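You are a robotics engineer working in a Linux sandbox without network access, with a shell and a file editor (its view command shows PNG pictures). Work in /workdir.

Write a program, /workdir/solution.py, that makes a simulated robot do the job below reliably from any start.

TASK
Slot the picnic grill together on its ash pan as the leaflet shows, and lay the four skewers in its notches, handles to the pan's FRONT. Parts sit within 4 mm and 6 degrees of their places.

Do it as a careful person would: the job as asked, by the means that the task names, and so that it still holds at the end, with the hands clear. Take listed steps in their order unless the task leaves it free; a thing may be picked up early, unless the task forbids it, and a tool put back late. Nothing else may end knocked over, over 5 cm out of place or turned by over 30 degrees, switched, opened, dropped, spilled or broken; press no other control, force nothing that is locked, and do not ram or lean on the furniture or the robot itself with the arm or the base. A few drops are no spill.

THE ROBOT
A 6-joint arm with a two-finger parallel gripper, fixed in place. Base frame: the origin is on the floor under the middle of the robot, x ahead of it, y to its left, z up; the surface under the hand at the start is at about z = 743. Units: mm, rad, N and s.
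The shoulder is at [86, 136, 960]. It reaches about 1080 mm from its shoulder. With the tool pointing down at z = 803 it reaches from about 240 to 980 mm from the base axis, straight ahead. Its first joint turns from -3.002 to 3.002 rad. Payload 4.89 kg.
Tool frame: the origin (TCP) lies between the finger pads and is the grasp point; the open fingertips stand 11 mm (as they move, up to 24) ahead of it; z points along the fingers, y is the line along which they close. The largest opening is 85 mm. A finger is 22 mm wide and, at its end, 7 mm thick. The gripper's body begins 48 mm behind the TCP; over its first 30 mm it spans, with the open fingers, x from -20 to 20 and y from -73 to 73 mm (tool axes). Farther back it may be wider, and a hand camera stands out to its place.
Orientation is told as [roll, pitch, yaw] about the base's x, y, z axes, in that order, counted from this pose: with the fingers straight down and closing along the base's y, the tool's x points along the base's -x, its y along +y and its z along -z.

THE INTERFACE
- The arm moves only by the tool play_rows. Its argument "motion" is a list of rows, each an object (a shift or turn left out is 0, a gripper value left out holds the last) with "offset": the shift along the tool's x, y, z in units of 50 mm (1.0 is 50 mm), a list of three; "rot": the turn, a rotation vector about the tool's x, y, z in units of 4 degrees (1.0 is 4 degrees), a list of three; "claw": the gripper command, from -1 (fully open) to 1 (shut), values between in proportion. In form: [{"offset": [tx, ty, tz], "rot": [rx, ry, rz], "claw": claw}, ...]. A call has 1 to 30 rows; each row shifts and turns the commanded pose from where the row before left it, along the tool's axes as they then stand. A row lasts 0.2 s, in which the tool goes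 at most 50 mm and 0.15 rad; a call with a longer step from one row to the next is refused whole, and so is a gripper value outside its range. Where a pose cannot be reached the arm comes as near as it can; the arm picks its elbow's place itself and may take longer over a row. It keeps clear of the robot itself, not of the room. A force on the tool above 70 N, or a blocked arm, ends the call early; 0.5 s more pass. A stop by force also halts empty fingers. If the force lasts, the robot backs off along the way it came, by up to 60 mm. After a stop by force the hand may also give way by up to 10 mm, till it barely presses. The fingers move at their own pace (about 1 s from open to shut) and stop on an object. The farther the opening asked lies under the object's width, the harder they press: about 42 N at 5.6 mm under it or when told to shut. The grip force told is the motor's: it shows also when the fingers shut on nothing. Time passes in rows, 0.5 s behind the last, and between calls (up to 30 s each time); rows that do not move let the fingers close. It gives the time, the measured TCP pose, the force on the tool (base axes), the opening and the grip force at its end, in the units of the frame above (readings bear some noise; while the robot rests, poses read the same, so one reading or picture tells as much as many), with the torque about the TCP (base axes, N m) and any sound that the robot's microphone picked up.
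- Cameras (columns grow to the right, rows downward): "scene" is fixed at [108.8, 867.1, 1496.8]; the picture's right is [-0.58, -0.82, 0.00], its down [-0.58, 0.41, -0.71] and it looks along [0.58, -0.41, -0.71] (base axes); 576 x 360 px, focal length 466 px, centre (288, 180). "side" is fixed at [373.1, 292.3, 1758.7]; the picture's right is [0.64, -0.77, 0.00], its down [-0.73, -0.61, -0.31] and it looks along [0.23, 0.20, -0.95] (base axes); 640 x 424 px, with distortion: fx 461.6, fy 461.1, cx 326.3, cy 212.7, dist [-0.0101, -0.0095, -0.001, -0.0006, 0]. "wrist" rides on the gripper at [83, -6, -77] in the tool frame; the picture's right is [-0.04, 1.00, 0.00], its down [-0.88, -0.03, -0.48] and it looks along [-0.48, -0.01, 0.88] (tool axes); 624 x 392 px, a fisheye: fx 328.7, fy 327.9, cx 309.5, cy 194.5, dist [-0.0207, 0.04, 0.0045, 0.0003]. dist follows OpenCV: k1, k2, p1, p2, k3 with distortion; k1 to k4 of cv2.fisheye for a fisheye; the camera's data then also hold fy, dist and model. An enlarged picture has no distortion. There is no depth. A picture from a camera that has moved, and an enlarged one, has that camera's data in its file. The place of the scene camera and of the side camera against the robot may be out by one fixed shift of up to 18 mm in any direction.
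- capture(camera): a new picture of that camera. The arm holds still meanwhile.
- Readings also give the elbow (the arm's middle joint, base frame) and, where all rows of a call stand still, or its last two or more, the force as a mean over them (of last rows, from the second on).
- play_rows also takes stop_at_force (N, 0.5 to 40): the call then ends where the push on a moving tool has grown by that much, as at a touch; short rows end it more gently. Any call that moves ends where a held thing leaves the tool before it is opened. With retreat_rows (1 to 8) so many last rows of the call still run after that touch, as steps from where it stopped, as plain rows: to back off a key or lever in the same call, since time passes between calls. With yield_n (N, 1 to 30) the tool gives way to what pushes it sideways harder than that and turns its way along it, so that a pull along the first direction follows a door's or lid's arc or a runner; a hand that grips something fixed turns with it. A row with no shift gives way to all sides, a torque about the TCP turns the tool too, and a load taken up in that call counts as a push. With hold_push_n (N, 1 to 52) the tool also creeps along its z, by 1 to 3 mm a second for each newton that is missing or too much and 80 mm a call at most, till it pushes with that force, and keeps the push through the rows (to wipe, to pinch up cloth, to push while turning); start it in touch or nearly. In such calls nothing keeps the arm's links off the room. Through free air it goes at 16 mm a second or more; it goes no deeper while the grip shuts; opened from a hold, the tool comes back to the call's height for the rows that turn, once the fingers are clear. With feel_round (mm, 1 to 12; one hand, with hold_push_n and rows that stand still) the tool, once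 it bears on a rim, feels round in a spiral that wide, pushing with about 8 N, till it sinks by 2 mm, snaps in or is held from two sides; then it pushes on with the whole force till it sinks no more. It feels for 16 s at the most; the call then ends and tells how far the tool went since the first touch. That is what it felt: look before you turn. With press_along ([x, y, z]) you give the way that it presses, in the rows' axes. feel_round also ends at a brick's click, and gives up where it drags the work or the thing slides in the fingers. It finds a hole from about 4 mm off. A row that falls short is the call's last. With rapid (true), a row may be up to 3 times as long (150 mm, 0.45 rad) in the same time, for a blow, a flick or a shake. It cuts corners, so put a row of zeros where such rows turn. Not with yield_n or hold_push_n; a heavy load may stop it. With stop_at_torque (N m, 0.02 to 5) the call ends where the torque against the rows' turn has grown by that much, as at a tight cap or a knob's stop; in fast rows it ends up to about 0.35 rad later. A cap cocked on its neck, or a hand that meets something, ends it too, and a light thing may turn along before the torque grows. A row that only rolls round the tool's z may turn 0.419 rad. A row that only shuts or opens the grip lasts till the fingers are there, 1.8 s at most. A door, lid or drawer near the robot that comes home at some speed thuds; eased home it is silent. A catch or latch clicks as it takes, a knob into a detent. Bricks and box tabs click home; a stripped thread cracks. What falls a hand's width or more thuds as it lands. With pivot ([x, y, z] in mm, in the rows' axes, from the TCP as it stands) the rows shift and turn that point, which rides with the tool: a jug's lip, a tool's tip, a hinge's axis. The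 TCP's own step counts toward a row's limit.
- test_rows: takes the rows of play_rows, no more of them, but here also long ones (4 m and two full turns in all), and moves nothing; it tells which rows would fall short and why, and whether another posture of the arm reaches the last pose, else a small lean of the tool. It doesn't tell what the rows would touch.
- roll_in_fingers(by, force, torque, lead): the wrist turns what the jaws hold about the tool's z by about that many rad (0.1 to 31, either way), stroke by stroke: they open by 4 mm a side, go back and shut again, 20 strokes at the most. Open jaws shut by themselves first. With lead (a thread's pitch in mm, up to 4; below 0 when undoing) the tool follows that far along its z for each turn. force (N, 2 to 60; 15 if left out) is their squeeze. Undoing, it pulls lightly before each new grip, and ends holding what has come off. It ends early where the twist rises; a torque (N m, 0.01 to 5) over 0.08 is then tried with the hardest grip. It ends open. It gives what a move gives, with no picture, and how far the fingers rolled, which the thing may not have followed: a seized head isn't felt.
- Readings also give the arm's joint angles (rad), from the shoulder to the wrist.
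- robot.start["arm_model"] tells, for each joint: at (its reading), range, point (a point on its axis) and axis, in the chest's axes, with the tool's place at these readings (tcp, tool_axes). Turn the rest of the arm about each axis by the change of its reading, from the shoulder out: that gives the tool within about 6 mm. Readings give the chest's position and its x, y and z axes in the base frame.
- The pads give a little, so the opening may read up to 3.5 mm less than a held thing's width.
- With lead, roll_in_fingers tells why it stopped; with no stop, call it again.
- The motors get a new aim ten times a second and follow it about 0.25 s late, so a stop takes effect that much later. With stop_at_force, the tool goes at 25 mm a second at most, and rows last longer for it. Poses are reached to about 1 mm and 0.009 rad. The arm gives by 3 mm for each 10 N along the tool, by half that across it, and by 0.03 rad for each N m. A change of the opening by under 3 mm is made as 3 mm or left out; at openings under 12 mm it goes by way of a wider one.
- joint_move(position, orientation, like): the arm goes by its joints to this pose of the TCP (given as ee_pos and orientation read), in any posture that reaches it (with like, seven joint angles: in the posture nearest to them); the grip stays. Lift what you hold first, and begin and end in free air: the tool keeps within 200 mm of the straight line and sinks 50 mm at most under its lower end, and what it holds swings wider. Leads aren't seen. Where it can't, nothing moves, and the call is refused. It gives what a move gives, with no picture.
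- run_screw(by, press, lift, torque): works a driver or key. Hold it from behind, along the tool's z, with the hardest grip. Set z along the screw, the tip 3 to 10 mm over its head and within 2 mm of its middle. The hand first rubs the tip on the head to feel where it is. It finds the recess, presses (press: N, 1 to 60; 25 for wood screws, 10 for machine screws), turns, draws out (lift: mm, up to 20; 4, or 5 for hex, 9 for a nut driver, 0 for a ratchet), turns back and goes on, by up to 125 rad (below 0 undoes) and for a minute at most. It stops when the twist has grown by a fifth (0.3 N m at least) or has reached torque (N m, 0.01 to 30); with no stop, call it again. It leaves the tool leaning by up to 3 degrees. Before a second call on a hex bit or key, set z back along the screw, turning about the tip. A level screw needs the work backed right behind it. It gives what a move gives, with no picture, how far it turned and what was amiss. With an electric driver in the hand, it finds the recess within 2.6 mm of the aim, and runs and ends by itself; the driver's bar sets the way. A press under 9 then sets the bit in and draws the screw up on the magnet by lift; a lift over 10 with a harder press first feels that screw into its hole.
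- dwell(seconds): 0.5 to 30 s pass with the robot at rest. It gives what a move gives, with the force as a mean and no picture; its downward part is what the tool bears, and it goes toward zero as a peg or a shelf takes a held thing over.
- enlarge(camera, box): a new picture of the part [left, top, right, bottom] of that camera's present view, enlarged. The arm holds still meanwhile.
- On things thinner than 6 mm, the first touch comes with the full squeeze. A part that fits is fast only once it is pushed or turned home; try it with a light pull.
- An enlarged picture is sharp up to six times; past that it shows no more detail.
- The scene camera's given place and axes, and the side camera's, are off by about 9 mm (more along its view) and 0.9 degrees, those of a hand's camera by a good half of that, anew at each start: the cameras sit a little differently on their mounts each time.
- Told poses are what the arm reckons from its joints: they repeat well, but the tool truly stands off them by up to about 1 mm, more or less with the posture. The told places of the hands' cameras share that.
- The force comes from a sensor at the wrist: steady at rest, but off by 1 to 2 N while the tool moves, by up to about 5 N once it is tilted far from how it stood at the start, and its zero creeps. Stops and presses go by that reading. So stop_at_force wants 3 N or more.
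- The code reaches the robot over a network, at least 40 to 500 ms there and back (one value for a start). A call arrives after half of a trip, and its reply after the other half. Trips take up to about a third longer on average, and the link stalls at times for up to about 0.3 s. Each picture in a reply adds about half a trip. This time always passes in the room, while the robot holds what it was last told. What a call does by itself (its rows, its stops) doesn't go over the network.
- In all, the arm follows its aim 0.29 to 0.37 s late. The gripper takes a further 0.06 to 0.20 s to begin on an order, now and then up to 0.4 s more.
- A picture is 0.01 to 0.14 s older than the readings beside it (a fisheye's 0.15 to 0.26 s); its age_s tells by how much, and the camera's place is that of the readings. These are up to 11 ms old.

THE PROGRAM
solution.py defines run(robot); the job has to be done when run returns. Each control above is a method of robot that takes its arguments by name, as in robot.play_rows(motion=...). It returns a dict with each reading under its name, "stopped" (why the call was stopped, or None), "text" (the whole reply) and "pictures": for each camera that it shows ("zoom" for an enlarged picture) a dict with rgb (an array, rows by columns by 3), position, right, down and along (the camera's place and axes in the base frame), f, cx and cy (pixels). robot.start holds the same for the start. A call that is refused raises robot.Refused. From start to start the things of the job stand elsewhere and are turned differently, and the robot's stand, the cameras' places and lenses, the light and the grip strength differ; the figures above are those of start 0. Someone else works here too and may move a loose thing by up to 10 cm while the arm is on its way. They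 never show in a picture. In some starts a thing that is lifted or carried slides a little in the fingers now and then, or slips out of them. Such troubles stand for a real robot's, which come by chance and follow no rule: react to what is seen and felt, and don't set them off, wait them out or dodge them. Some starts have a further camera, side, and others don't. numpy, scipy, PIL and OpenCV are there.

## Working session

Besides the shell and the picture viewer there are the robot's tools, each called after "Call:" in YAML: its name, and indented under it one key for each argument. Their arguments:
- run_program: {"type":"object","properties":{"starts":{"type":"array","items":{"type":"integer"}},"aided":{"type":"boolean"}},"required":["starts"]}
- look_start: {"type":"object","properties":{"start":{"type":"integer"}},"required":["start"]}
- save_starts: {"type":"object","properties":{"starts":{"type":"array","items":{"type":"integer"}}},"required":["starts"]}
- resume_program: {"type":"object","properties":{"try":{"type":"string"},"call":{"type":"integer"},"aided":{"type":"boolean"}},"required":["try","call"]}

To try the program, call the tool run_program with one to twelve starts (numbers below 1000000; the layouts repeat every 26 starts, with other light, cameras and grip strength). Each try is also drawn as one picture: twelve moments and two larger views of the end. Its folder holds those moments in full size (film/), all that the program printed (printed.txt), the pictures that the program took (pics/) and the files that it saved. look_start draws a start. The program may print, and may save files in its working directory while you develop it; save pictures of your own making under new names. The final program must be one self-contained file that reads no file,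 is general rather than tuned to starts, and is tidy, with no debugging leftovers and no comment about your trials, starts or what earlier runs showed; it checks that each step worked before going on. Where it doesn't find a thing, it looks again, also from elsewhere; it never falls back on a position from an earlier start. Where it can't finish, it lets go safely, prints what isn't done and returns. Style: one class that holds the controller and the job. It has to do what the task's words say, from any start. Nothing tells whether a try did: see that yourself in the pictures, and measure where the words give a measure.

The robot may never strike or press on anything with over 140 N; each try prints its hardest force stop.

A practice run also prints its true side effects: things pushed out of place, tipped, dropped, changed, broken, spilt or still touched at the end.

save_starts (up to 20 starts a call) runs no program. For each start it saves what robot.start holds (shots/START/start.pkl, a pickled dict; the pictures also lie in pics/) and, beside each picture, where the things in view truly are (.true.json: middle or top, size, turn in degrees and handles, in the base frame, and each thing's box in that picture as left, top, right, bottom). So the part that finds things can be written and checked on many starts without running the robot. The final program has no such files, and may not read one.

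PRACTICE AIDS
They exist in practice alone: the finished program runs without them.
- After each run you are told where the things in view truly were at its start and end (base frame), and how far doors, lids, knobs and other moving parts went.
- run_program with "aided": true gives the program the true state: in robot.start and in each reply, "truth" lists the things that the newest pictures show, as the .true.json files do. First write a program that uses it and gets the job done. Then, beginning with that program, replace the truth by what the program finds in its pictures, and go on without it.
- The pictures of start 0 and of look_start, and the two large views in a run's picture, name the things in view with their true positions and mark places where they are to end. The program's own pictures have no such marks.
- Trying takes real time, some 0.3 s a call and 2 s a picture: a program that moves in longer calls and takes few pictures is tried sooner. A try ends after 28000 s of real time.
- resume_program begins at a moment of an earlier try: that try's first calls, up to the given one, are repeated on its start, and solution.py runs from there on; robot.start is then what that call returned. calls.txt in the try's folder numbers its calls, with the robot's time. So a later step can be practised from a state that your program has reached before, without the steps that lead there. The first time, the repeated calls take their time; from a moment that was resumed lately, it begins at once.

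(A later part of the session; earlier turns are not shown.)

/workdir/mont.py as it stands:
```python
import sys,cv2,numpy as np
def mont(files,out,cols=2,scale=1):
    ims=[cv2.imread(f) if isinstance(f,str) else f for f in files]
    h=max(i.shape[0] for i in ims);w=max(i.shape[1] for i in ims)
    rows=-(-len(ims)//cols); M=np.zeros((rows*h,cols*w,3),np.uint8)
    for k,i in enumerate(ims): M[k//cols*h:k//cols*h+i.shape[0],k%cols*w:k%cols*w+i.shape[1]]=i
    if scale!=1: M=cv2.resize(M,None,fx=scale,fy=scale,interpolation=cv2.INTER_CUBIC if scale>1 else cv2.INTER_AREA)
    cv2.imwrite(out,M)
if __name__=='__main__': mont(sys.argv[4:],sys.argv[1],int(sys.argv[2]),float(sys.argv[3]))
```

```bash
cd /workdir && cat src/d_see.py
```

```text
    # ------------------------------------------------------------------ pictures

    def develop(self, picture, camera="wrist"):
        """Makes a view of a picture: its colours, its edges, and what the gripper hides of it."""
        view = SimpleNamespace(lens=picture, camera=camera, told=camera_frame(picture), distances={})
        view.K = np.array([[picture["f"], 0, picture["cx"]], [0, picture["f"], picture["cy"]], [0, 0, 1]])
        rgb = cv2.GaussianBlur(picture["rgb"].astype(np.float32), (0, 0), 0.9)
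        light = rgb.mean(2)
        white = np.percentile(light, 80)
        if camera not in self.tint:
            self.tint[camera] = hue(rgb[light > np.median(light)])
        r, g, b = np.moveaxis(rgb / self.tint[camera], 2, 0)
        view.colours = np.stack([(r > 1.38 * g + 2) & (r - g > 0.55 * (r - b)),
                                 (light < 0.45 * white) & (r < 1.35 * g + 4),
                                 (light < 0.7 * white) & (r > 1.14 * g) & (r < 1.9 * g),
                                 (r < 1.15 * g + 2) & (b > 0.8 * g - 4)]).astype(np.uint8)
        dx, dy = (cv2.Sobel(rgb, cv2.CV_32F, 1 - k, k, scale=1 / 8) for k in (0, 1))
        view.slopes = np.dstack([(dx * dx).sum(2), (dx * dy).sum(2), (dy * dy).sum(2), light])
        view.grain = max(float(np.sqrt(np.percentile(view.slopes[..., 0] + view.slopes[..., 2], 35))), 1.0)
        view.hidden = np.ones(light.shape, np.uint8)
        view.hidden[3:-3, 3:-3] = 0
        for box in gripper_boxes(self.width):
            points = at(inv(self.eye(view)) @ self.tool, corners(np.array(box) + [-1.5, 1.5]))
            if points[:, 2].min() > 25:
                cv2.fillConvexPoly(view.hidden, cv2.convexHull(pixels(picture, points).astype(np.int32)), 1)
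        return view

    def eye(self, view):
        return view.told @ self.camera_error[view.camera]

    def distances(self, view, colour):
        """For each pixel, how far it is to an edge of this colour (in each of 8 directions) and to the colour itself."""
        if colour not in view.distances:
            xx, xy, yy = np.moveaxis(view.slopes[..., :3], 2, 0)
            a, b, c = (cv2.GaussianBlur(m, (0, 0), 2.2) for m in (xx, xy, yy))
            across, strength = 0.5 * np.arctan2(2 * b, a - c), np.sqrt(xx + yy)
            edge = (strength > 3 * view.grain) & (strength ** 2 > 1.25 * (a + c)) & (np.hypot(a - c, 2 * b) > 0.7 * (a + c))
            v, u = np.indices(edge.shape, np.float32)
            for side in (-1, 1):
                edge &= strength >= cv2.remap(strength, u + side * np.cos(across), v + side * np.sin(across), cv2.INTER_LINEAR)
            border = cv2.MORPH_GRADIENT if colour in (RED, BLACK) else cv2.MORPH_DILATE
            edge &= cv2.morphologyEx(view.colours[colour], border, np.ones((5, 5))) > 0
            masks = [edge & (abs(np.sin(across + np.pi / 2 - k * np.pi / 8)) < 0.3) for k in range(8)]
            maps = [cv2.distanceTransform((mask == 0).astype(np.uint8), cv2.DIST_L2, 3) for mask in masks + [view.colours[colour]]]
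            maps = np.where(view.hidden, 255, np.minimum(np.rint(maps), 254)).astype(np.uint8)
            v, u = np.nonzero(edge & (view.hidden == 0))
            view.distances[colour] = maps, np.stack([u, v, across[v, u]], 1)
        return view.distances[colour]

    # ------------------------------------------------------------------ fitting shapes to pictures

    def points(self, thing, local=None):
        return at(thing.pose, self.scale * np.asarray(thing.kind.corners if local is None else local, float))

    def covered(self, points, eye, things):
        """Which points lie behind one of these things, as seen from the eye."""
        covered = np.zeros(len(points), bool)
        for thing in things:
            back = inv(thing.pose)
            start = at(back, points)
            ray = unit(at(back, eye) - start) + 1e-9
            reach = (self.scale * thing.kind.boxes[:, None] - start[..., None]) / ray[..., None]
            enter, leave = reach.min(3).max(2), reach.max(3).min(2)
            covered |= ((enter < leave) & (enter > 0.15)).any(0)
        return covered

    def match(self, thing, view, reach):
        """Pairs the thing's visible edges with edges of the picture that lie within reach (mm) of them."""
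        edges, eye, R = thing.kind.edges, self.eye(view), thing.pose[:3, :3]
        middle = self.points(thing, edges[:, :3])
        along, outward, half = (edges[:, i:i + 3] @ R.T for i in (3, 6, 9))
        normal = np.cross(unit(middle - eye[:3, 3]), along)
        seen = np.linalg.norm(normal, axis=1) > 0.3
        normal = unit(normal) * np.where((normal * outward).sum(1) > 0, 1, -1)[:, None]
        rim = middle + self.scale * (half * np.sign((half * normal).sum(1))[:, None] + normal * edges[:, 12:13])
        uv, ahead, beside = (pixels(view.lens, at(inv(eye), p)) for p in (rim, rim + along, rim + normal))
        u, v = np.clip(np.rint(uv), 0, np.array(view.hidden.shape[::-1]) - 1).astype(int).T
        seen &= (view.hidden[v, u] == 0) & (at(inv(eye), rim)[:, 2] > 20)
        seen[seen] = ~self.covered(middle[seen], eye[:3, 3], {thing, *self.things})
        edges, rim, uv, t = edges[seen], rim[seen], uv[seen], unit(ahead - uv)[seen]
        if len(rim) < 3:
            return None
        n = t[:, ::-1] * [1, -1]
        n *= np.where((n * (beside[seen] - uv)).sum(1) > 0, 1, -1)[:, None]
        zoom = view.lens["f"] / np.median(at(inv(eye), rim)[:, 2])
        span = max(2.5, reach * zoom)
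        steps = np.arange(-int(span) - 4, int(span) + 5)
        grid = (uv[:, None] + steps[:, None] * n[:, None]).astype(np.float32)
        slopes = sum(cv2.remap(view.slopes, grid + (k * t[:, None]).astype(np.float32), None, cv2.INTER_LINEAR)
                     for k in (-1.5, 0, 1.5)) / 3
        across, lengthwise = ((slopes[..., :3] * np.stack([d[:, 0] ** 2, 2 * d[:, 0] * d[:, 1], d[:, 1] ** 2], 1)[:, None]).sum(2)
                              for d in (n, t))
        strength = np.sqrt(np.maximum(across, 0))
        u, v = np.moveaxis(np.clip(np.rint(grid), 0, np.array(view.hidden.shape[::-1]) - 1).astype(int), 2, 0)
        own = view.colours[edges[:, 13:14].astype(int), v, u]
        before, after = np.roll(strength, 1, 1), np.roll(strength, -1, 1)
        rise = np.roll(slopes[..., 3], -1, 1) - np.roll(slopes[..., 3], 1, 1)
        good = ((strength >= before) & (strength > after) & (across > 4 * lengthwise)
                & (strength > np.where(edges[:, 13:14] == GREY, 2.2, 4) * view.grain)
                & (np.roll(own, 1, 1) + np.roll(own, 2, 1) + np.roll(own, 3, 1) > 0) & (rise * edges[:, 14:15] >= 0)
                & (abs(steps) <= span) & (view.hidden[v, u] == 0))
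        merit = good * np.sqrt(strength) * (1.5 - np.roll(own, -3, 1) / 2) * np.exp(-(steps / span) ** 2)
        i, j = np.nonzero(good.any(1))[0], merit.argmax(1)[good.any(1)]
        offset = steps[j] + 0.5 * (before - after)[i, j] / (before + after - 2 * strength)[i, j]
        lines = np.c_[n[i], -(n[i] * uv[i]).sum(1) - offset]
        return SimpleNamespace(thing=thing, view=view, local=at(inv(thing.pose), rim[i]) / self.scale,
                               planes=unit(lines @ view.K), seen=np.nonzero(seen)[0], found=np.nonzero(seen)[0][i],
                               close=abs(offset) < max(1.2, 0.9 * zoom))

    def matches(self, things, views, reach):
        return [match for thing in things for view in views if (match := self.match(thing, view, reach))]

    def solve(self, things, matches, slack, camera=None, moved=0.0, scatter=0.3):
        """Moves things onto their matched edges. The slack is how far each turn and shift is expected to go.

        With a camera's name, that camera's place is corrected as well; with the hand's, also the kit's scale.
        """
        size = 6 * len(things)
        loose = {None: [1e-6] * 7, "wrist": [0.012] * 3 + [8] * 3 + [0.1]}.get(camera, [0.02] * 3 + [20] * 3 + [1e-6])
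        stiffness = 1 / np.array(list(slack) * len(things) + loose) ** 2
        for _ in range(5 if sum(len(m.local) for m in matches) >= 8 else 0):
            rows, misses = [], []
            for m in matches:
                eye, local = self.eye(m.view), self.scale * m.local
                seen = at(inv(eye) @ m.thing.pose, local)
                normal = m.planes @ eye[:3, :3].T @ m.thing.pose[:3, :3]
                row, first = np.zeros((len(seen), size + 7)), 6 * things.index(m.thing)
                row[:, first:first + 6] = np.c_[np.cross(local - self.scale * m.thing.kind.middle, normal), normal]
                row[:, size:] = np.c_[np.cross(m.planes, seen), -m.planes, (normal * m.local).sum(1)]
                weight = 0.6 / (0.2 + np.linalg.norm(seen, axis=1) / m.view.lens["f"])
                rows.append(row * weight[:, None])
                misses.append((m.planes * seen).sum(1) * weight)
            J, miss = np.vstack(rows), np.concatenate(misses)
            trust = 1 / (1 + (miss / max(scatter, 1.5 * np.median(abs(miss)))) ** 2)
            step = -np.linalg.solve(J.T * trust @ J + np.diag(stiffness), J.T * trust @ miss + stiffness * moved)
            moved = moved + step
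            for thing, part in zip(things, step[:size].reshape(-1, 6)):
                middle = self.scale * thing.kind.middle
                thing.pose = thing.pose @ frame(turn(part[:3]), middle + part[3:] - turn(part[:3]) @ middle)
            if camera:
                self.camera_error[camera] = self.camera_error[camera] @ frame(turn(step[size:-4]), step[-4:-1])
                self.scale += step[-1]
        return moved

    def fit(self, thing, views, reaches=(6, 3, 2, 1.5), slack=None):
        """Fits a thing to the views and gives its support: the share of its visible edges that they show."""
        if slack is None:
            slack = {PAN: [0.0002, 0.0002, 0.1, 10, 10, 0.2], SKEWER: [0.002, 0.1, 0.1, 10, 10, 10]}.get(thing.kind, FREE)
        moved = 0.0
        for reach in (*reaches, None):
            thing.matches = self.matches([thing], views, reach or 1.2)
            if reach:
                moved = self.solve([thing], thing.matches, slack, moved=moved, scatter=reach / 4)
        shown, visible = np.zeros((2, len(thing.kind.edges)))
        for m in thing.matches:
            shown[m.found[m.close]] += 1
            visible[m.seen] += 1
        parts = [thing.kind.edges[:, 13] == colour for colour in range(4)]
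        thing.support = min(shown[part].sum() / (visible[part].sum() + 15) for part in parts if part.mean() > 0.3)
        thing.evidence = shown.sum() - 0.4 * visible.sum()
        return thing.support

    def best_fit(self, thing, poses, views, reaches=(4, 3, 2, 1.5), slack=None):
        """Fits a thing from each of these poses. The first result is kept unless another is clearly better."""
        results = []
        for thing.pose in poses:
            self.fit(thing, views, reaches, slack)
            results.append((thing.evidence - 0.06 * abs(thing.evidence) * bool(results), dict(vars(thing))))
        vars(thing).update(max(results, key=lambda result: result[0])[1])
        return thing.support

    def settle(self, thing, views):
        """Fits a thing, trying also the poses that look nearly like its own."""
        self.best_fit(thing, [thing.pose] + [thing.pose @ move for move in thing.kind.lookalikes], views)
        if thing.kind is SKEWER and thing.pose[2, 2] < 0:
            thing.pose = thing.pose @ SKEWER.twins[1]
        return thing.support

    # ------------------------------------------------------------------ finding things

    def guesses(self, kind, view, count):
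        """Poses in which a thing may rest with one of its edges on an edge of the view."""
        edges, eye, draw = kind.edges[kind.edges[:, 13] == kind.edges[0, 13]], self.eye(view), self.chance
        spots = self.distances(view, int(edges[0, 13]))[1]
        if len(spots) == 0:
            return np.zeros((0, 4, 4))
        u, v, across = draw.choice(spots, count).T
        edge = draw.choice(edges, count)
        astray = draw.random(count) < 0.5
        tilt = np.zeros((count, 3))
        if kind in (END, SIDE):
            tilt[:, 0] = astray * np.clip(draw.uniform(-2, 2, count), -np.pi / 2, np.pi / 2 + (kind is END) * 0.2)
        elif kind is SKEWER:
            tilt[:, 1] = astray * draw.normal(0, 0.25, count)
        R = turn(tilt)
        rays = np.c_[u, v, np.ones(count)] @ np.linalg.inv(view.K).T @ eye[:3, :3].T
        plane = np.cross(rays, np.c_[-np.sin(across), np.cos(across), np.zeros(count)] @ eye[:3, :3].T)
        t = np.einsum("nij,nj->ni", R, edge[:, 3:6])
        a, b = (plane * t)[:, :2].sum(1), plane[:, 1] * t[:, 0] - plane[:, 0] * t[:, 1]
        cosine = -plane[:, 2] * t[:, 2] / (np.hypot(a, b) + 1e-9)
        R = turn(np.outer(np.arctan2(b, a) + draw.choice([-1, 1], count) * np.arccos(np.clip(cosine, -1, 1)), Z)) @ R
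        point = self.scale * np.einsum("nij,nj->ni", R, edge[:, :3])
        lowest = self.scale * (R[:, 2] @ np.vstack([corners(box) for box in kind.boxes]).T).min(1)
        rest = np.where(draw.random(count) < 0.25, draw.uniform(0, 120, count), draw.uniform(-2, 18, count))
        height = self.table + (0 if kind is PAN else rest) - lowest + point[:, 2]
        poses = np.tile(np.eye(4), (count, 1, 1))
        poses[:, :3, :3] = R
        poses[:, :3, 3] = eye[:3, 3] + rays * ((height - eye[2, 3]) / rays[:, 2])[:, None] - point
        return poses[(abs(cosine) < 1) & (rays[:, 2] < -0.2)]

    def likeness(self, kind, poses, views, blur):
        """How well the views show a thing in each of these poses, forgiving about blur pixels."""
        edges = kind.edges[::max(1, len(kind.edges) // 70)]
        local = np.c_[self.scale * np.vstack([edges[:, :3], kind.faces[:, :3]]), np.ones(len(edges) + len(kind.faces))]
        colours = np.r_[edges[:, 13], kind.faces[:, 3]].astype(int)
        worth = np.r_[1 / (1 + (np.arange(255) / blur) ** 2), 0.35].astype(np.float32)
        total = np.zeros(len(poses))
        for view in views:
            M = (view.K @ inv(self.eye(view))[:3] @ poses).astype(np.float32)
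            p, t = M @ local.T.astype(np.float32), M[:, :, :3] @ edges[:, 3:6].T.astype(np.float32)
            u, v = (p[:, k] / np.maximum(p[:, 2], 1) for k in (0, 1))
            layer = np.full(u.shape, 8)
            heading = np.arctan2(t[:, 1] - v[:, :len(edges)] * t[:, 2], t[:, 0] - u[:, :len(edges)] * t[:, 2])
            layer[:, :len(edges)] = (heading * (8 / np.pi) + 8.5).astype(int) % 8
            u, v = (np.clip(w + 0.5, 0, side - 1).astype(int) for w, side in zip((u, v), view.hidden.shape[::-1]))
            for colour in set(colours):
                k = colours == colour
                total += worth[self.distances(view, colour)[0][layer[:, k], v[:, k], u[:, k]]].sum(1)
        return total / len(local) / len(views)

    def gap(self, points, thing):
        return gaps(at(inv(thing.pose), points), self.scale * thing.kind.boxes)

    def apart(self, thing):
        """Whether the thing is another than the known ones of its kind."""
        faces, near = self.points(thing, thing.kind.faces[:, :3]), 2 if thing.kind is SKEWER else 8
        return all((self.gap(faces, other) < near).mean() < 0.5 for other in self.known(thing.kind) if other is not thing)

    def candidates(self, kind, views):
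        """The poses that suit the views best, by a random search from coarse to fine."""
        poses = np.concatenate([self.guesses(kind, view, 30000 // len(views)) for view in views])
        middle = self.scale * kind.middle
        spread = {PAN: [0, 0, 0.008, 1, 1, 0], GRATE: [0.002, 0.002, 0.008, 1, 1, 1],
                  SKEWER: [0, 0.006, 0.008, 1.2, 0.8, 0.8]}.get(kind, [0.015, 0.002, 0.008, 1.2, 0.8, 0.8])
        for blur, keep, tries in ((5, 300, 20), (4, 150, 30), (3, 80, 40), (2.5, 50, 50), (2, 40, 50), (2, 12, 0)):
            centres = poses[:, :3, :3] @ middle + poses[:, :3, 3]
            likely = self.on_bench(centres) & (centres[:, 2] > self.table - 3)
            for thing in self.known(kind):
                likely &= self.gap(centres, thing) > 5
            if not likely.any():
                return []
            order = np.nonzero(likely)[0][np.argsort(-self.likeness(kind, poses[likely], views, blur))]
            cells = np.rint(np.c_[centres[order] / (12 if tries else 20), 3 * poses[order, 2, 2]])
            poses = poses[order[np.sort(np.unique(cells, axis=0, return_index=True)[1])[:keep]]]
            if tries:
                size = (len(poses) * tries, 6)
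                jog = blur * self.chance.normal(size=size) * (self.chance.random(size) < 0.5) * spread
                moves = np.tile(np.eye(4), (len(jog), 1, 1))
                moves[:, :3, :3] = turn(jog[:, :3])
                moves[:, :3, 3] = jog[:, 3:] + middle - moves[:, :3, :3] @ middle
                poses = np.concatenate([poses, np.repeat(poses, tries, 0) @ moves])
        return poses

    def known(self, kind):
        return [thing for thing in self.things if thing.kind is kind]

    def on_bench(self, points):
        """Which points lie ahead of the robot and, once the pan is known, in one row with it."""
        rows = [abs(points[:, 0] - pan.pose[0, 3]) < 220 + 0.25 * abs(points[:, 1] - pan.pose[1, 3]) for pan in self.known(PAN)]
        return np.all([points[:, 0] > 300, np.hypot(points[:, 0], points[:, 1]) < 1160, *rows], axis=0)

    def find(self, kind, views, count=1, least=0.4):
        """Searches the views for up to count things of a kind that aren't known yet, and adds them to those known."""
        found, blanks = [], 0
        while len(found) < count and blanks < 2:
            things = [Thing(kind=kind, pose=pose, tries=0) for pose in self.candidates(kind, views)]
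            things = [thing for thing in things if self.fit(thing, views, (5, 3, 2)) > least / 2 and self.apart(thing)]
            things = [thing for thing in sorted(things, key=lambda thing: -thing.evidence)[:4]
                      if self.settle(thing, views) > least and self.apart(thing)]
            if things:
                found.append(max(things, key=lambda thing: thing.evidence))
                self.things.append(found[-1])
            else:
                blanks += 1
        return found
```

```bash
cd /workdir && cat src/e_look.py
```

```text
    # ------------------------------------------------------------------ looking round

    def shoot(self, points, camera="wrist"):
        """A view of these points, enlarged."""
        lens = self.lenses[camera]
        size = np.array(lens["rgb"].shape[1::-1])
        told = self.tool @ self.mount if camera == "wrist" else camera_frame(lens)
        uv = pixels(lens, at(inv(told @ self.camera_error[camera]), points))
        low = np.clip(uv.min(0) - 15, 0, size - 80)
        high = np.clip(uv.max(0) + 15, low + 80, size)
        reply = self.robot.enlarge(camera=camera, box=[int(v) for v in (*low, *high)])
        return self.develop(reply["pictures"]["zoom"], camera)

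    def stand(self, eye, target, floor):
        """A tool pose that puts the hand's camera at the eye, or as near as may be, looking at the target."""
        sight, bulk, roll = unit(self.mount[:3, :3] @ [0, -0.1, 1]), self.bulk(), self.posture(self.tool)[1]
        for _ in range(40):
            R = Rotation.align_vectors([unit(target - eye)], [sight])[0].as_matrix()
            options = []
            for axes in R @ turn(np.outer(np.radians(range(0, 360, 10)), sight)):
                pose, lean = frame(axes, eye - axes @ self.mount[:3, 3]), np.arccos(-axes[2, 2])
                pose[2, 3] += max(0, self.table + floor - at(pose, bulk)[:, 2].min())
                if lean < 0.9 and self.spare(pose) > 15:
                    options.append((3 * lean ** 2 + 0.3 * abs(self.posture(pose)[1] - roll), pose))
            if options:
                return min(options, key=lambda option: option[0])[1]
            eye = eye + 20 * unit(self.shoulder + 520 * unit((target - self.shoulder) * FLAT + 100 * Y) + 200 * Z - eye)
        raise RuntimeError("there is no place to look from")

    def look(self, points, *offsets, floor=HEADROOM + 15):
        """Views of the points from the hand, with its camera at these offsets from their middle."""
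        middle, views = (points.min(0) + points.max(0)) / 2, []
        for offset in offsets:
            self.travel(self.stand(middle + offset, middle, floor))
            if not self.held:
                self.fingers(85)
            views.append(self.shoot(points))
        return views

    def region(self, spot, half):
        return corners([(spot[0] - half, spot[0] + half), (spot[1] - half, spot[1] + half), (self.table + 20, self.table + 50)])

    def colours_at(self, view, points):
        uv = pixels(view.lens, at(inv(self.eye(view)), points)).astype(np.float32)
        return cv2.remap(view.lens["rgb"], uv[None], None, cv2.INTER_LINEAR, borderMode=cv2.BORDER_REPLICATE)[0]

    def calibrate(self, spot):
        """Measures the hand camera's true place, the kit's scale and the table's height on the grate at this spot."""
        views = self.look(self.region(spot, 105), (-140, 0, 360), (0, 150, 170), (40, 0, 220), (-150, -30, 160), floor=70)
        grate, matches = None, []
        for view in views:
            self.things = []
            for found in self.find(GRATE, [view], 1, 0.4):
                grate = grate or found
                if found.pose[:3, 0] @ grate.pose[:3, 0] < 0:
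                    found.pose = found.pose @ HALF_TURN
                self.fit(found, [view])
                matches += [SimpleNamespace(**{**vars(match), "thing": grate}) for match in found.matches]
        if len(matches) >= 3:
            self.things = [grate]
            moved = self.solve([grate], matches, FREE, "wrist", scatter=20)
            for reach in (3, 2, 1.5):
                moved = self.solve([grate], self.matches([grate], views, reach), FREE, "wrist", moved, 0.8)
            if self.fit(grate, views, ()) > 0.7 and abs(self.scale - 1) < 0.15:
                self.table = grate.pose[2, 3] - BOARD * self.scale
                self.right_end = grate.pose[1, 3]
                self.tint["wrist"] = hue(self.colours_at(views[0], self.points(grate, GRATE.faces[:, :3])))
                return True
        self.things, self.scale, self.camera_error["wrist"] = [], 1.0, np.eye(4)
        return False

    def enlist(self, camera):
        """Measures a fixed camera's true place on the known things, so that it can watch what the hand holds."""
        groups = [self.known(PAN), self.known(GRATE), self.known(END) + self.known(SIDE)]
        pairs = [(thing, view) for group in groups if group
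                 for view in [self.shoot(np.vstack([self.points(thing) for thing in group]), camera)] for thing in group]
        told, best = pairs[0][1].told, np.eye(4)
        for blur, spread in ((12, 1.0), (8, 0.4), (5, 0.15), (3, 0.05)):
            errors = np.tile(np.eye(4), (3000, 1, 1))
            errors[1:, :3, :3] = turn(self.chance.normal(0, 0.012 * spread, (2999, 3)))
            errors[1:, :3, 3] = self.chance.normal(0, 14 * spread, (2999, 3))
            errors = errors @ best
            best = errors[sum(self.likeness(thing.kind, told @ errors @ inv(told) @ thing.pose, [view], blur)
                              for thing, view in pairs).argmax()]
        self.camera_error[camera], moved = inv(best), 0.0
        for reach in (5, 4, 3, 2, 2):
            matches = [match for thing, view in pairs for match in self.matches([thing], [view], reach)]
            moved = self.solve(self.things, matches, [1e-6] * 6, camera, moved)
        if sum(match.close.sum() for match in matches) > 0.35 * sum(len(match.seen) for match in matches) + 20:
            self.watchers.append(camera)

    def missing(self, kind):
        return COUNT[kind] - len(self.known(kind))

    def search(self, kinds, hint, patience=12):
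        """Looks for the missing things of these kinds: at the hint first, then farther and farther from it."""
        grid = corners([(480, 640, 800), range(-200, 901, 180), [self.table]])
        grid = grid[self.on_bench(grid) & (grid[:, 1] > self.right_end - 120)]
        for spot in [hint, *sorted(grid, key=lambda spot: np.linalg.norm((spot - hint) * (2, 1, 0)))][:patience]:
            if not any(self.missing(kind) for kind in kinds):
                break
            views = self.look(self.region(spot, 140), (-20, -170, 290), (-190, 0, 300), (0, 120, 310))
            for kind in kinds:
                self.find(kind, views, self.missing(kind), CONVINCING[kind])

    def survey(self):
        """Finds the things of the job."""
        for x in (660, 580, 740):
            views = [self.look(self.region((x, y), 280), (-140, 0, 480))[0] for y in (600, 300, 0)]
            grates = self.find(GRATE, views[1:], 1, 0.3)
            if grates and self.calibrate(grates[0].pose[:3, 3]):
                break
        else:
            raise RuntimeError("the grate wasn't found")
        spot = grate = self.things[0].pose[:3, 3]
        for kinds in ([PAN], [SIDE, END]):
            spot = spot + 330 * Y
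            for rough in self.find(kinds[0], views, 1, 0.25):
                self.things.remove(rough)
                spot = rough.pose[:3, 3] + (END in kinds) * 70 * Y
            self.search(kinds, spot, 4 if self.pan else 12)
            if not self.known(PAN):
                raise RuntimeError("the ash pan wasn't found")
            self.pan = self.known(PAN)[0]
        self.search([SKEWER], grate + 150 * unit(self.pan.pose[:3, 3] - grate), 3)
        self.find_front()
        self.travel(self.home)
        for camera in sorted(self.lenses.keys() - {"wrist"}):
            self.enlist(camera)

    def find_front(self):
        """Turns the pan's frame so that its x points away from the lettered wall."""
        if self.pan.pose[0, 0] < 0:
            self.pan.pose = self.pan.pose @ HALF_TURN
        wall = self.points(self.pan, corners([[-89.5], np.linspace(-54, 54, 216), np.linspace(4.5, 9, 4)]))
        for offset in ((-170, 0, 190), (-200, 60, 170), (-140, -60, 200)):
            view, = self.look(wall, self.pan.pose[:3, :3] @ offset, floor=80)
            light = self.colours_at(view, wall).mean(1).reshape(3, -1, 4)
            left, middle, right = abs(np.diff(light, axis=1)).mean((1, 2))
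            if middle > left + right:
                return
        self.pan.pose = self.pan.pose @ HALF_TURN

    def confirm(self, thing, views):
        """Fits a known thing to new views. One that they don't show is forgotten."""
        before = thing.pose
        self.fit(thing, views, (12, 8, 5))
        self.best_fit(thing, [before, thing.pose], views)
        if self.settle(thing, views) > CONVINCING[thing.kind] - 0.1 and self.apart(thing):
            return True
        thing.pose = before
        self.forget(thing)
        return False

    def forget(self, thing):
        self.things.remove(thing)
        self.last_seen[thing.kind] = self.points(thing, thing.kind.middle)

    def locate(self, thing):
        """Looks closely at a thing from two places where little hides it. Tells whether it is still there."""
        across = unit(np.cross(Z, thing.pose[:3, 0]))
        edges, middle = self.points(thing, thing.kind.edges[:, :3]), self.points(thing, thing.kind.middle)
        others = [other for other in self.things if other is not thing]
        offsets = {side: 255 * Z - 40 * X + side * across for side in (-220, -140, -80, 80, 140, 220)}
        merit = {side: 1 - self.covered(edges, middle + offset, others).mean() - abs(offset[1] + 30) / 1500 - abs(side) / 3000
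                 for side, offset in offsets.items()}
        sides = max(((a, b) for a in offsets for b in offsets if b - a > 130), key=lambda pair: merit[pair[0]] + merit[pair[1]])
        return self.confirm(thing, self.look(self.points(thing), *(offsets[side] for side in sides)))

    def inspect(self, kind):
        """Looks at the grill: where the pan is now, and the things of this kind that are on it."""
        before = self.pan.pose
        on_pan = [thing for thing in self.things if thing is not self.pan and thing is not self.held
                  and (abs(at(inv(before), self.points(thing, thing.kind.middle))[:2]) < self.scale * np.array([90, 125])).all()]
        grill = self.points(self.pan, corners([(-140, 100), (-135, 135), (0, 110)]))
        views = self.look(grill, (-170, -200, 290), (0, 0, 330))
        if not self.confirm(self.pan, views):
            self.search([PAN], before[:3, 3])
            if not self.known(PAN):
                raise RuntimeError("the ash pan can't be seen any more")
            self.pan = self.known(PAN)[0]
            self.pan.pose = min((self.pan.pose @ twin for twin in PAN.twins), key=lambda pose: angle(pose, before))
        for thing in on_pan:
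            thing.pose = self.pan.pose @ inv(before) @ thing.pose
        for thing in on_pan:
            if thing.kind is kind:
                self.confirm(thing, views)

    def showing(self, thing):
        """Tool poses near the present one in which a fixed camera has a good sight of the held thing; the best first."""
        options, middle, bulk = [], self.points(thing, thing.kind.middle), self.bulk()
        for camera, yaw, lean in product(self.watchers, (0, -0.5, 0.5, -1, 1), (0, -0.25, 0.25, -0.5, 0.5)):
            pose = about(middle, Z * yaw) @ about(middle, thing.pose[:3, 0] * lean) @ self.tool
            if yaw or lean:
                pose[2, 3] += max(0, self.table + HEADROOM - at(pose, bulk)[:, 2].min())
            ray = unit(self.lenses[camera]["position"] - middle)
            facing = abs(ray @ pose[:3, 1])
            wrist = at(pose, -self.hand_length * Z)
            arm = np.vstack([np.linspace(at(pose, -150 * Z), wrist, 4), np.linspace(wrist, self.elbow, 8)]) - middle
            beside = np.linalg.norm(np.cross(arm, ray), axis=1).min()
            if self.spare(pose) > 15 and pose[0, 2] > -0.55:
                cost = abs(yaw) + abs(lean) + 8 * max(0, 0.45 - facing) + max(0, 130 - beside) / 40
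                options.append((cost, camera, pose))
        return [option[1:] for option in sorted(options, key=lambda option: option[0])]

    def check_grip(self):
        """Measures how the held thing sits in the fingers now."""
        thing = self.held
        for camera, pose in self.showing(thing)[:9:3]:
            if angle(pose, self.tool) > 0.05 and not self.travel(pose):
                return
            views = [self.shoot(self.points(thing), camera)]
            if thing.kind in (GRATE, SKEWER):
                views.append(self.shoot(self.points(thing)))
            expected = self.points(thing)
            poses = [self.tool @ frame(turn(Y * swing), -drop * self.tool[2, :3] * (X + Z)) @ inv(self.grip)
                     for swing, drop in product((0, -0.12, 0.12, -0.3, 0.3, -0.55, 0.55), (0, 9, 18))]
            if self.best_fit(thing, poses, views, (8, 5, 3, 2), [0.003, 0.15, 0.003, 10, 0.3, 10]) > 0.35:
                if np.linalg.norm(self.points(thing) - expected, axis=1).max() > 2.5:
                    slide = inv(self.tool) @ thing.pose @ self.grip
                    self.grip = self.grip @ inv(frame(turn(twist(slide) * Y), slide[:3, 3] * (X + Z)))
                return
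```

```bash
cd /workdir && cat src/f_job.py src/z_debug.py; cat ed.py r.py
```

```text
    # ------------------------------------------------------------------ choosing a grip

    def grips(self, thing):
        """The ways to hold a thing, each with its cost, the thing's pose once held, and the tool's pose in the thing's frame."""
        s, kind, ways = self.scale, thing.kind, []
        if kind is SKEWER:
            spots = ((-85, 14, 27, 0), (-85, 14, 19, 0.3), (-110, 14, 23, 1.8), (-20, 8, 15, 2.5))
            for (x, width, opening, cost), tilt, roll, depth in product(spots, STEPS[1::2] * 0.15, STEPS * 0.16, (11, 7, 4)):
                R = turn(X * roll) @ turn(Y * tilt) @ DOWN
                cost += tilt ** 2 + (3 if width > 10 else 50) * roll ** 2 + (11 - depth) ** 2 / 50
                cost += 6 * (1 + thing.pose[2, :3] @ R[:, 2])
                ways.append((cost, thing.pose, frame(R, x * s * X - (24 - depth) * R[:, 2]), width * s, opening * s))
        elif kind is GRATE:
            for tilt in STEPS * 0.15:
                R = turn(Y * tilt) @ DOWN
                ways.append((3 * tilt ** 2, thing.pose, frame(R, (2 * s + 3 + abs(R[2]) @ (11, 0, 24)) * Z), 4 * s, 24))
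        else:
            top, lean = s * kind.corners[:, 2].max(), np.arctan2(thing.pose[2, 1], thing.pose[2, 2])
            for to in (0, -0.045, 0.045, -0.09, 0.09) if abs(lean) < 0.17 else [lean]:
                pose = thing.pose @ frame(turn(X * (to - lean)))
                for x, depth, tilt in product(STEPS * 10, (28, 20, 13, 7), STEPS * 0.18):
                    cost = (x / 22) ** 2 + tilt ** 2 + (28 - depth) / 20 + 100 * min(to ** 2, 0.01) + 20 * (to - lean) ** 2
                    opening = 22 + 2 * top * abs(to - lean)
                    ways.append((cost, pose, frame(turn(Y * tilt) @ DOWN, (x, 0, top - depth)), 2 * s, opening))
        return [SimpleNamespace(cost=cost, pose=pose, grip=grip @ spin, width=width, opening=opening)
                for cost, pose, grip, width, opening in sorted(ways, key=lambda way: way[0]) for spin in (np.eye(4), HALF_TURN)]

    def room(self, tool, opening, cloud):
        """How far the open hand stays from these points at a tool pose and on its way there from above."""
        poses = [tool, tool @ frame(p=-25 * Z)] + [shifted(tool @ BACK, rise * Z) for rise in (0, 35, 70, 105)]
        points = np.vstack([at(inv(pose), cloud) for pose in poses])
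        points = points[(abs(points - (35, 0, -130)) < (95, 90, 165)).all(1)]
        return (gaps(points, gripper_boxes(opening)) + np.clip(points[:, 2] / 12, -5, 0)).min(initial=99)

    def way_out(self, thing, way):
        """The direction in which a thing is lifted from its place."""
        return -(way.pose @ way.grip)[:3, 2] if thing.kind is SKEWER else way.pose[:3, 2]

    def plan(self, thing, goals):
        """The best way to hold a thing and bring it to one of the goals (cost, pose), or None."""
        others = [other for other in self.things if other is not thing]
        cloud = np.vstack([self.points(other, other.kind.cloud) for other in others])
        near, *beside = (cloud[(self.gap(cloud, Thing(kind=thing.kind, pose=pose)) < 130) & (cloud[:, 2] > pose[2, 3] - 40)]
                         for pose in [thing.pose] + [goal for _, goal in goals])
        own, edges = self.points(thing, thing.kind.cloud), self.points(thing, thing.kind.edges[:, :3])
        floor = self.table + (BOARD * self.scale + 2 if own[:, 2].min() > self.table + 6 else 1)
        best = SimpleNamespace(cost=25.0, goal=None)
        for way in self.grips(thing):
            if way.cost + min(cost for cost, _ in goals) >= best.cost - 0.1:
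                break
            tool, out = way.pose @ way.grip, self.way_out(thing, way)
            spare = self.spare(tool, shifted(tool, 30 * out))
            if spare < 2 or tool[0, 2] < -0.55 or at(tool, outline(way.width))[:, 2].min() < floor:
                continue
            way.cost += 6 / spare + cramp(self.room(tool, way.opening, near))
            if way.cost >= best.cost or self.room(tool, way.opening, own) < 1:
                continue
            way.cost += 3 * (thing.kind is SKEWER and self.covered(edges + 3 * out, 1e6 * out, others).any())
            for (cost, goal), around in zip(goals, beside):
                end = goal @ way.grip
                left = self.spare(end, shifted(end, RISE[thing.kind] * Z))
                cost += way.cost + 12 / max(left, 1e-3) + 0.05 * abs(self.posture(end)[1])
                if cost < best.cost and end[0, 2] > -0.55:
                    cost += cramp(self.room(end, way.opening, around))
                    if cost < best.cost:
                        best = SimpleNamespace(**{**vars(way), "cost": cost, "goal": goal, "thing": thing})
        return None if best.goal is None else best

    # ------------------------------------------------------------------ handling

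    def take(self, plan):
        """Closes the fingers on a thing. Tells whether they hold it."""
        tool = plan.pose @ plan.grip
        self.fingers(plan.opening)
        if not self.travel(tool @ BACK):
            return False
        self.aim = self.tool
        self.feel(tool)
        off = (inv(tool) @ self.tool)[:3, 3]
        if np.linalg.norm(off) < 9:
            self.line(self.tool)
            self.unladen = self.weigh()
            self.fingers(0)
            if 0.5 * plan.width < self.width < plan.width + 2.5:
                self.held, self.grip = plan.thing, plan.grip @ frame(p=off * (X + Z))
                return True
        self.let_go(plan.opening)
        return False

    def let_go(self, opening):
        self.held = None
        self.fingers(opening)
        self.line(self.aim @ BACK, step=10)

    def lift(self, plan):
        """Lifts the held thing clear of its place. Tells whether it came."""
        rest = self.aim
        if plan.thing.kind is GRATE:
            for _ in range(12):
                if not self.line(shifted(rest, 9 * Z), step=1.5) or self.weigh() - self.unladen < 6.5 * self.scale ** 2:
                    break
                self.ease_out(rest, plan.pose[:3, 1] * np.sign(plan.pose[:3, 1] @ (plan.pose - self.pan.pose)[:3, 3]))
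            else:
                self.line(rest, step=2)
                return False
        return self.held and self.feel(shifted(rest, 35 * self.way_out(plan.thing, plan)), 25)

    def ease_out(self, rest, away):
        """Draws a grate that is caught under the skewer rails slowly away, bearing on it so that the board stays."""
        self.line(rest, step=2)
        wanted = self.force + 42 * Z - 18 * away
        self.line(shifted(rest, -18 * Z), step=2)
        for _ in range(5):
            lack = np.clip(0.3 * (self.force - wanted), -5, 5)
            self.line(shifted(self.aim, away * (away @ lack) + Z * lack), step=1)
            self.read(self.robot.dwell(seconds=12))
        self.line(shifted(rest, away * (away @ (self.tool - rest)[:3, 3]) + 9 * Z), step=2)

    def put(self, plan):
        """Carries the held thing to its seat and lowers it in. Tells whether it got to the bottom."""
        kind, seat = plan.thing.kind, inv(self.pan.pose) @ plan.goal
        for nudge in ((0, 0, 0), (0, 0, 0), (2.5, 0, 0), (-2.5, 0, 0), (0, 2.5, 0), (0, -2.5, 0)):
            goal = self.pan.pose @ seat @ frame(p=nudge)
            if self.travel(shifted(goal, (RISE[kind] + 20) * Z) @ self.grip):
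                self.check_grip()
            above = shifted(goal, RISE[kind] * Z) @ self.grip
            if self.held and angle(above, self.tool) > 0.2:
                self.travel(above)
            if not self.held:
                return False
            self.aim = self.tool
            self.feel(above)
            self.aim = self.tool
            self.line(above)
            self.feel(shifted(goal, (0 if kind is SKEWER else -5) * Z) @ self.grip)
            if not self.held:
                return False
            if (self.tool - goal @ self.grip)[2, 3] < 7:
                return True
            self.feel(above, 25)
        return False

    def move(self, plan):
        """Brings a thing to its seat; one that won't go in is put back."""
        if self.take(plan):
            if self.lift(plan) and not self.put(plan) and self.held:
                self.travel(shifted(plan.pose, 35 * self.way_out(plan.thing, plan)) @ self.grip)
                self.feel(plan.pose @ self.grip)
            if not self.held:
                self.forget(plan.thing)
            self.let_go(plan.opening)

    def draw_rack(self, far):
        """Draws the rack a little nearer by a plate that stands in it, for a plate that is out of reach."""
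        for plate in self.known(END):
            toward = plate.pose[:3, 1] * FLAT * np.sign(plate.pose[:3, 1] @ (self.shoulder - plate.pose[:3, 3]))
            if plate is not far and np.linalg.norm((plate.pose - far.pose)[:3, 3]) < 100 and self.drawn < 35:
                plan = self.plan(plate, [(0, shifted(plate.pose, 15 * toward))])
                if plan and self.take(plan):
                    self.line(shifted(self.aim, 15 * toward), step=1, stop_at_force=25)
                    self.drawn += 15
                    self.let_go(plan.opening)

    # ------------------------------------------------------------------ the job

    def seats(self, kind):
        return [self.pan.pose @ frame(seat[:3, :3], self.scale * seat[:3, 3]) for seat in SEATS[kind]]

    def sits(self, thing, seat):
        return any(np.linalg.norm((thing.pose - seat)[:3, 3] * (1, 1, 0.7)) < 3.2 and angle(thing.pose @ twin, seat) < 0.09
                   for twin in thing.kind.twins)

    def free_seats(self, kind):
        return [seat for seat in self.seats(kind) if not any(self.sits(thing, seat) for thing in self.known(kind))]

    def loose(self, kind):
        return [thing for thing in self.known(kind) if not any(self.sits(thing, seat) for seat in self.seats(kind))]

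    def fetch(self, kind):
        """Makes one attempt at bringing a loose thing of this kind to a free seat."""
        goals = [(0.3 * rank, seat @ twin) for rank, seat in enumerate(self.free_seats(kind))
                 for twin in kind.twins if twin[2, 2] > 0]
        if kind is END:
            goals += [(8, goal @ HALF_TURN) for _, goal in goals]
        if self.missing(kind):
            self.search([kind], self.last_seen.get(kind, self.pan.pose[:3, 3]), 3 if self.loose(kind) else 12)
        if not self.loose(kind):
            return
        if kind is END:
            thing = max(self.loose(kind), key=lambda plate: np.linalg.norm(plate.pose[:3, 3] - self.shoulder))
        else:
            thing = min(self.loose(kind), key=lambda thing: getattr(self.plan(thing, goals), "cost", 99) + thing.tries)
        thing.tries += 1
        if self.locate(thing):
            plan = self.plan(thing, goals)
            if plan:
                self.move(plan)
            elif kind is END:
                self.draw_rack(thing)

    def job(self):
        steps = list(SEATS)
        try:
            self.survey()
            for kind in SEATS:
                for _ in range(COUNT[kind] + 6):
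                    if self.free_seats(kind):
                        self.fetch(kind)
                        self.inspect(kind)
                if self.free_seats(kind):
                    raise RuntimeError(f"{len(self.free_seats(kind))} {kind.name}(s) couldn't be seated")
                steps.remove(kind)
            print("The grill is built and the four skewers lie in its notches.")
        except (RuntimeError, self.robot.Refused) as trouble:
            if self.held:
                self.feel(shifted(self.tool, (self.table - self.points(self.held)[:, 2].min()) * Z))
                self.let_go(30)
            print(f"Not done: {', '.join(kind.name for kind in steps)}; {trouble}.")


def run(robot):
    Grill(robot).job()


# ---- practice only
import pickle, time, traceback
LOG = open("log.txt", "w", buffering=1)
STATE = Thing(t=0, n=0, calls=0, truth=[], depth=0, quiet=0, reply={})
def log(*a):
    print(f"{STATE.t:.0f}#{STATE.calls}", *a, file=LOG)
def fm(v, d=1):
    return "[" + " ".join(f"{x:.{d}f}" for x in v) + "]"
def terr(g, th):
    c = g.points(th, th.kind.middle)
    l = [t for t in STATE.truth if {'skewer': 'flat skewer'}.get(th.kind.name, th.kind.name) in t['name']]
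    o = f"{th.kind.name[:3]} s{getattr(th, 'support', 0):.2f} t{np.degrees(np.arccos(np.clip(th.pose[2, 2], -1, 1))):.0f}"
    if not l: return o + " @" + fm(c, 0)
    t = min(l, key=lambda t: np.linalg.norm(c - t['centre'])); per = 360 if th.kind in (END, SKEWER) else 180
    dy = (np.degrees(np.arctan2(th.pose[1, 0], th.pose[0, 0])) - t['yaw'] - (90 if th.kind in (PAN, SKEWER) else 0) + per / 2) % per - per / 2
    return o + f"/{t['tilt']} e{fm(c - t['centre'])} y{dy:.1f}"
def wrap(name, after=None, quiet=False):
    f = getattr(Grill, name)
    def w(g, *a, **k):
        t0 = time.process_time(); r = f(g, *a, **k); dt = time.process_time() - t0
        try: m = after(g, r, *a)
        except Exception as e: m = "dbgerr " + repr(e)
        if m is not None: log(name, m, f"cpu{dt:.0f}" if dt > 8 else "")
        return r
    setattr(Grill, name, w)
def dump(g, view, points, camera="wrist"):
    STATE.n += 1
    lens = dict(view.lens); lens["rgb"] = cv2.imencode(".png", lens["rgb"])[1]
    st = {k: v for k, v in vars(g).items() if k not in ("robot", "lenses", "things", "pan", "held", "last_seen", "chance")}
    pickle.dump(dict(lens=lens, camera=camera, state=st, truth=STATE.truth, call=STATE.calls,
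                     lenses={c: {k: v for k, v in l.items() if k != "rgb"} for c, l in g.lenses.items()},
                     things=[(t.kind.name, t.pose, t is g.held) for t in g.things]), open(f"v{STATE.n:03d}.pkl", "wb"))
def seat_err(g, th):
    E = min((inv(s) @ th.pose @ tw for s in g.seats(th.kind) for tw in th.kind.twins), key=lambda E: np.linalg.norm(E[:3, 3]) + angle(E, np.eye(4)))
    return f"seat{fm(E[:3, 3])} a{np.degrees(angle(E, np.eye(4))):.1f}" if np.linalg.norm(E[:3, 3]) < 50 else ""
wrap("shoot", dump)
wrap("find", lambda g, r, kind, views, *a: f"v{STATE.n} {kind.name} " + "; ".join(terr(g, t) for t in r))
wrap("calibrate", lambda g, r, *a: f"{r} scale {g.scale:.3f} table {g.table:.1f} " + "; ".join(terr(g, t) for t in g.things)
     + str([(round(t['size'][0] / 270, 3), t['foot_top_z'][0]) for t in STATE.truth if 'ash' in t['name']]))
wrap("enlist", lambda g, r, c: f"v{STATE.n} {c} {c in g.watchers} {fm(g.camera_error[c][:3, 3])} {fm(np.degrees(twist(g.camera_error[c])))}")
wrap("find_front", lambda g, r: f"v{STATE.n} {fm(g.pan.pose[:3, 0], 2)} {fm(g.pan.pose[:3, 3])}")
wrap("confirm", lambda g, r, th, v: f"v{STATE.n} {r} {terr(g, th)} {seat_err(g, th) if th.kind is not PAN else ''}")
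wrap("take", lambda g, r, p: f"{p.thing.kind.name} {r} cost {p.cost:.1f} G{fm(p.grip[:3, 3], 0)} z{fm(p.grip[:3, 2], 2)} open {p.opening:.0f} spare {g.spare(p.pose @ p.grip):.0f} "
     f"off{fm((inv(p.pose @ p.grip) @ g.tool)[:3, 3])} w{g.width} g{STATE.reply.get('gripper_force')} F{fm(g.force)}")
wrap("lift", lambda g, r, p: f"{r} F{fm(g.force)} unl {g.unladen:.1f}" if not r or p.thing.kind is GRATE else None)
wrap("ease_out", lambda g, r, *a: fm(r[:3, 3]))
wrap("weigh", lambda g, r: f"{r:.1f}" if g.held else None)
wrap("plan", lambda g, r, th, *a: None if r else f"NONE {terr(g, th)}")
wrap("check_grip", lambda g, r: f"v{STATE.n} " + (f"{terr(g, g.held)} G{fm(g.grip[:3, 3])} z{fm(g.grip[:3, 2], 2)}" if g.held else "lost"))
wrap("put", lambda g, r, p: f"{r} left{fm((g.tool - p.goal @ g.grip)[:3, 3])} F{fm(g.force)} held {bool(g.held)}")
wrap("travel", lambda g, r, goal, *a: None if r else f"STOP {fm((g.tool - goal)[:3, 3], 0)} F{fm(g.force)}")
wrap("feel", lambda g, r, goal, *a: None if r or np.linalg.norm((g.tool - goal)[:3, 3]) < 9 else f"STOP {fm((g.tool - goal)[:3, 3], 0)} F{fm(g.force)} M{STATE.reply.get('moment')}")
for name in ("draw_rack",):
    wrap(name, lambda g, r, *a: str(r))
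KNOWN = ('t', 'ee_pos', 'orientation', 'wrist_force', 'moment', 'width', 'gripper_force', 'joint angles', 'elbow', 'chest position', 'chest axes', 'mean force', "joints allow a turn about the tool's z of", 'stops so far')
def run(robot):
    class W:
        start, Refused = robot.start, robot.Refused
        def __getattr__(s, n):
            def call(**k):
                o = getattr(robot, n)(**k); STATE.calls += 1
                STATE.t = o.get('t', STATE.t)
                if o.get('truth') and n == 'enlarge': STATE.truth = o['truth']
                if n != 'enlarge':
                    STATE.reply = o
                    ex = [l[:110] for l in o['text'].split('\n') if l.split(':')[0] not in KNOWN and "row's line" not in l]
                    if ex: log('!!', ex, o['ee_pos'])
                return o
            return call
    g = Grill(W())
    try: g.job()
    except Exception: log(traceback.format_exc()); print(traceback.format_exc()[-600:])
    if robot.start.get('truth'):
        pickle.dump(STATE.truth, open("end.pkl", "wb"))
    log("END cpu", round(time.process_time()))
def sub(name,*pairs):
    p=f'/workdir/src/{name}.py'; a=open(p).read()
    for old,new in zip(pairs[::2],pairs[1::2]):
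        assert a.count(old)==1,(name,a.count(old),old[:70])
        a=a.replace(old,new)
    open(p,'w').write(a)
def method(name,meth,text):
    import re
    p=f'/workdir/src/{name}.py'; a=open(p).read()
    m=re.search(rf'    def {meth}\(.*?(?=\n    def |\n    # ---|\n\ndef |\Z)',a,re.S); assert m,meth
    open(p,'w').write(a[:m.start()]+text.strip('\n')+('\n' if text else '')+a[m.end()+(0 if text else 1):])
# offline restore of a logged view
import pickle,glob,sys,cv2,numpy as np,time
from mont import mont
exec(open('/workdir/clean.py').read())
KINDS={k.name:k for k in (PAN,END,SIDE,GRATE,SKEWER)}
def raw(run,n): return pickle.load(open(f'/workdir/runs/{run}/v{n:03d}.pkl','rb'))
def load(run,*ns):
    g=Grill.__new__(Grill); views=[]
    for n in ns:
        d=raw(run,n); vars(g).update(d['state']); g.lenses=d['lenses']; g.chance=np.random.default_rng(0); g.last_seen={}
        g.things=[Thing(kind=KINDS[k],pose=p,tries=0,h=h) for k,p,h in d['things']]
        g.held=next((t for t in g.things if t.h),None); g.pan=next(iter(g.known(PAN)),None)
        l=dict(d['lens']); l['rgb']=cv2.imdecode(l['rgb'],1); v=g.develop(l,d['camera']); v.truth=g.truth=d['truth']; views.append(v)
    return g,views
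def bgr(v): return np.ascontiguousarray(v.lens['rgb'][...,::-1])
def fm(v,d=1): return "["+" ".join(f"{x:.{d}f}" for x in v)+"]"
def tru(truth,kind): return [t for t in truth if {'skewer':'flat skewer'}.get(kind.name,kind.name) in t['name']]
def terr(g,th):
    c=g.points(th,th.kind.middle); l=tru(g.truth,th.kind)
    o=f"{th.kind.name[:3]} s{getattr(th,'support',0):.2f} t{np.degrees(np.arccos(np.clip(th.pose[2,2],-1,1))):.0f}"
    if not l: return o
    t=min(l,key=lambda t:np.linalg.norm(c-t['centre'])); per=360 if th.kind in(END,SKEWER) else 180
    dy=(np.degrees(np.arctan2(th.pose[1,0],th.pose[0,0]))-t['yaw']-(90 if th.kind in(PAN,SKEWER) else 0)+per/2)%per-per/2
    return o+f"/{t['tilt']} e{fm(c-t['centre'])} y{dy:.1f}"
def draw(g,v,things=None):
    im=bgr(v).copy(); im[v.hidden>0]//=2; im[v.hidden>0,0]+=60
    for th in g.things if things is None else things:
        m=g.match(th,v,1.2)
        if not m: continue
        ok=set(m.found[m.close]); uv=pixels(v.lens,at(inv(g.eye(v)),g.points(th,th.kind.edges[m.seen,:3])))
        for i,p in zip(m.seen,uv): cv2.circle(im,tuple((p*8).astype(int).tolist()),9,(0,255,0) if i in ok else (255,0,255),-1,cv2.LINE_AA,3)
    return im
if __name__=='__main__':
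    ims=[]
    for n in sys.argv[2:]:
        g,(v,)=load(sys.argv[1],int(n)); ims.append(draw(g,v))
    mont(ims,'/workdir/pics/a.png',min(3,len(ims)),0.75 if len(ims)>2 else 1)
```

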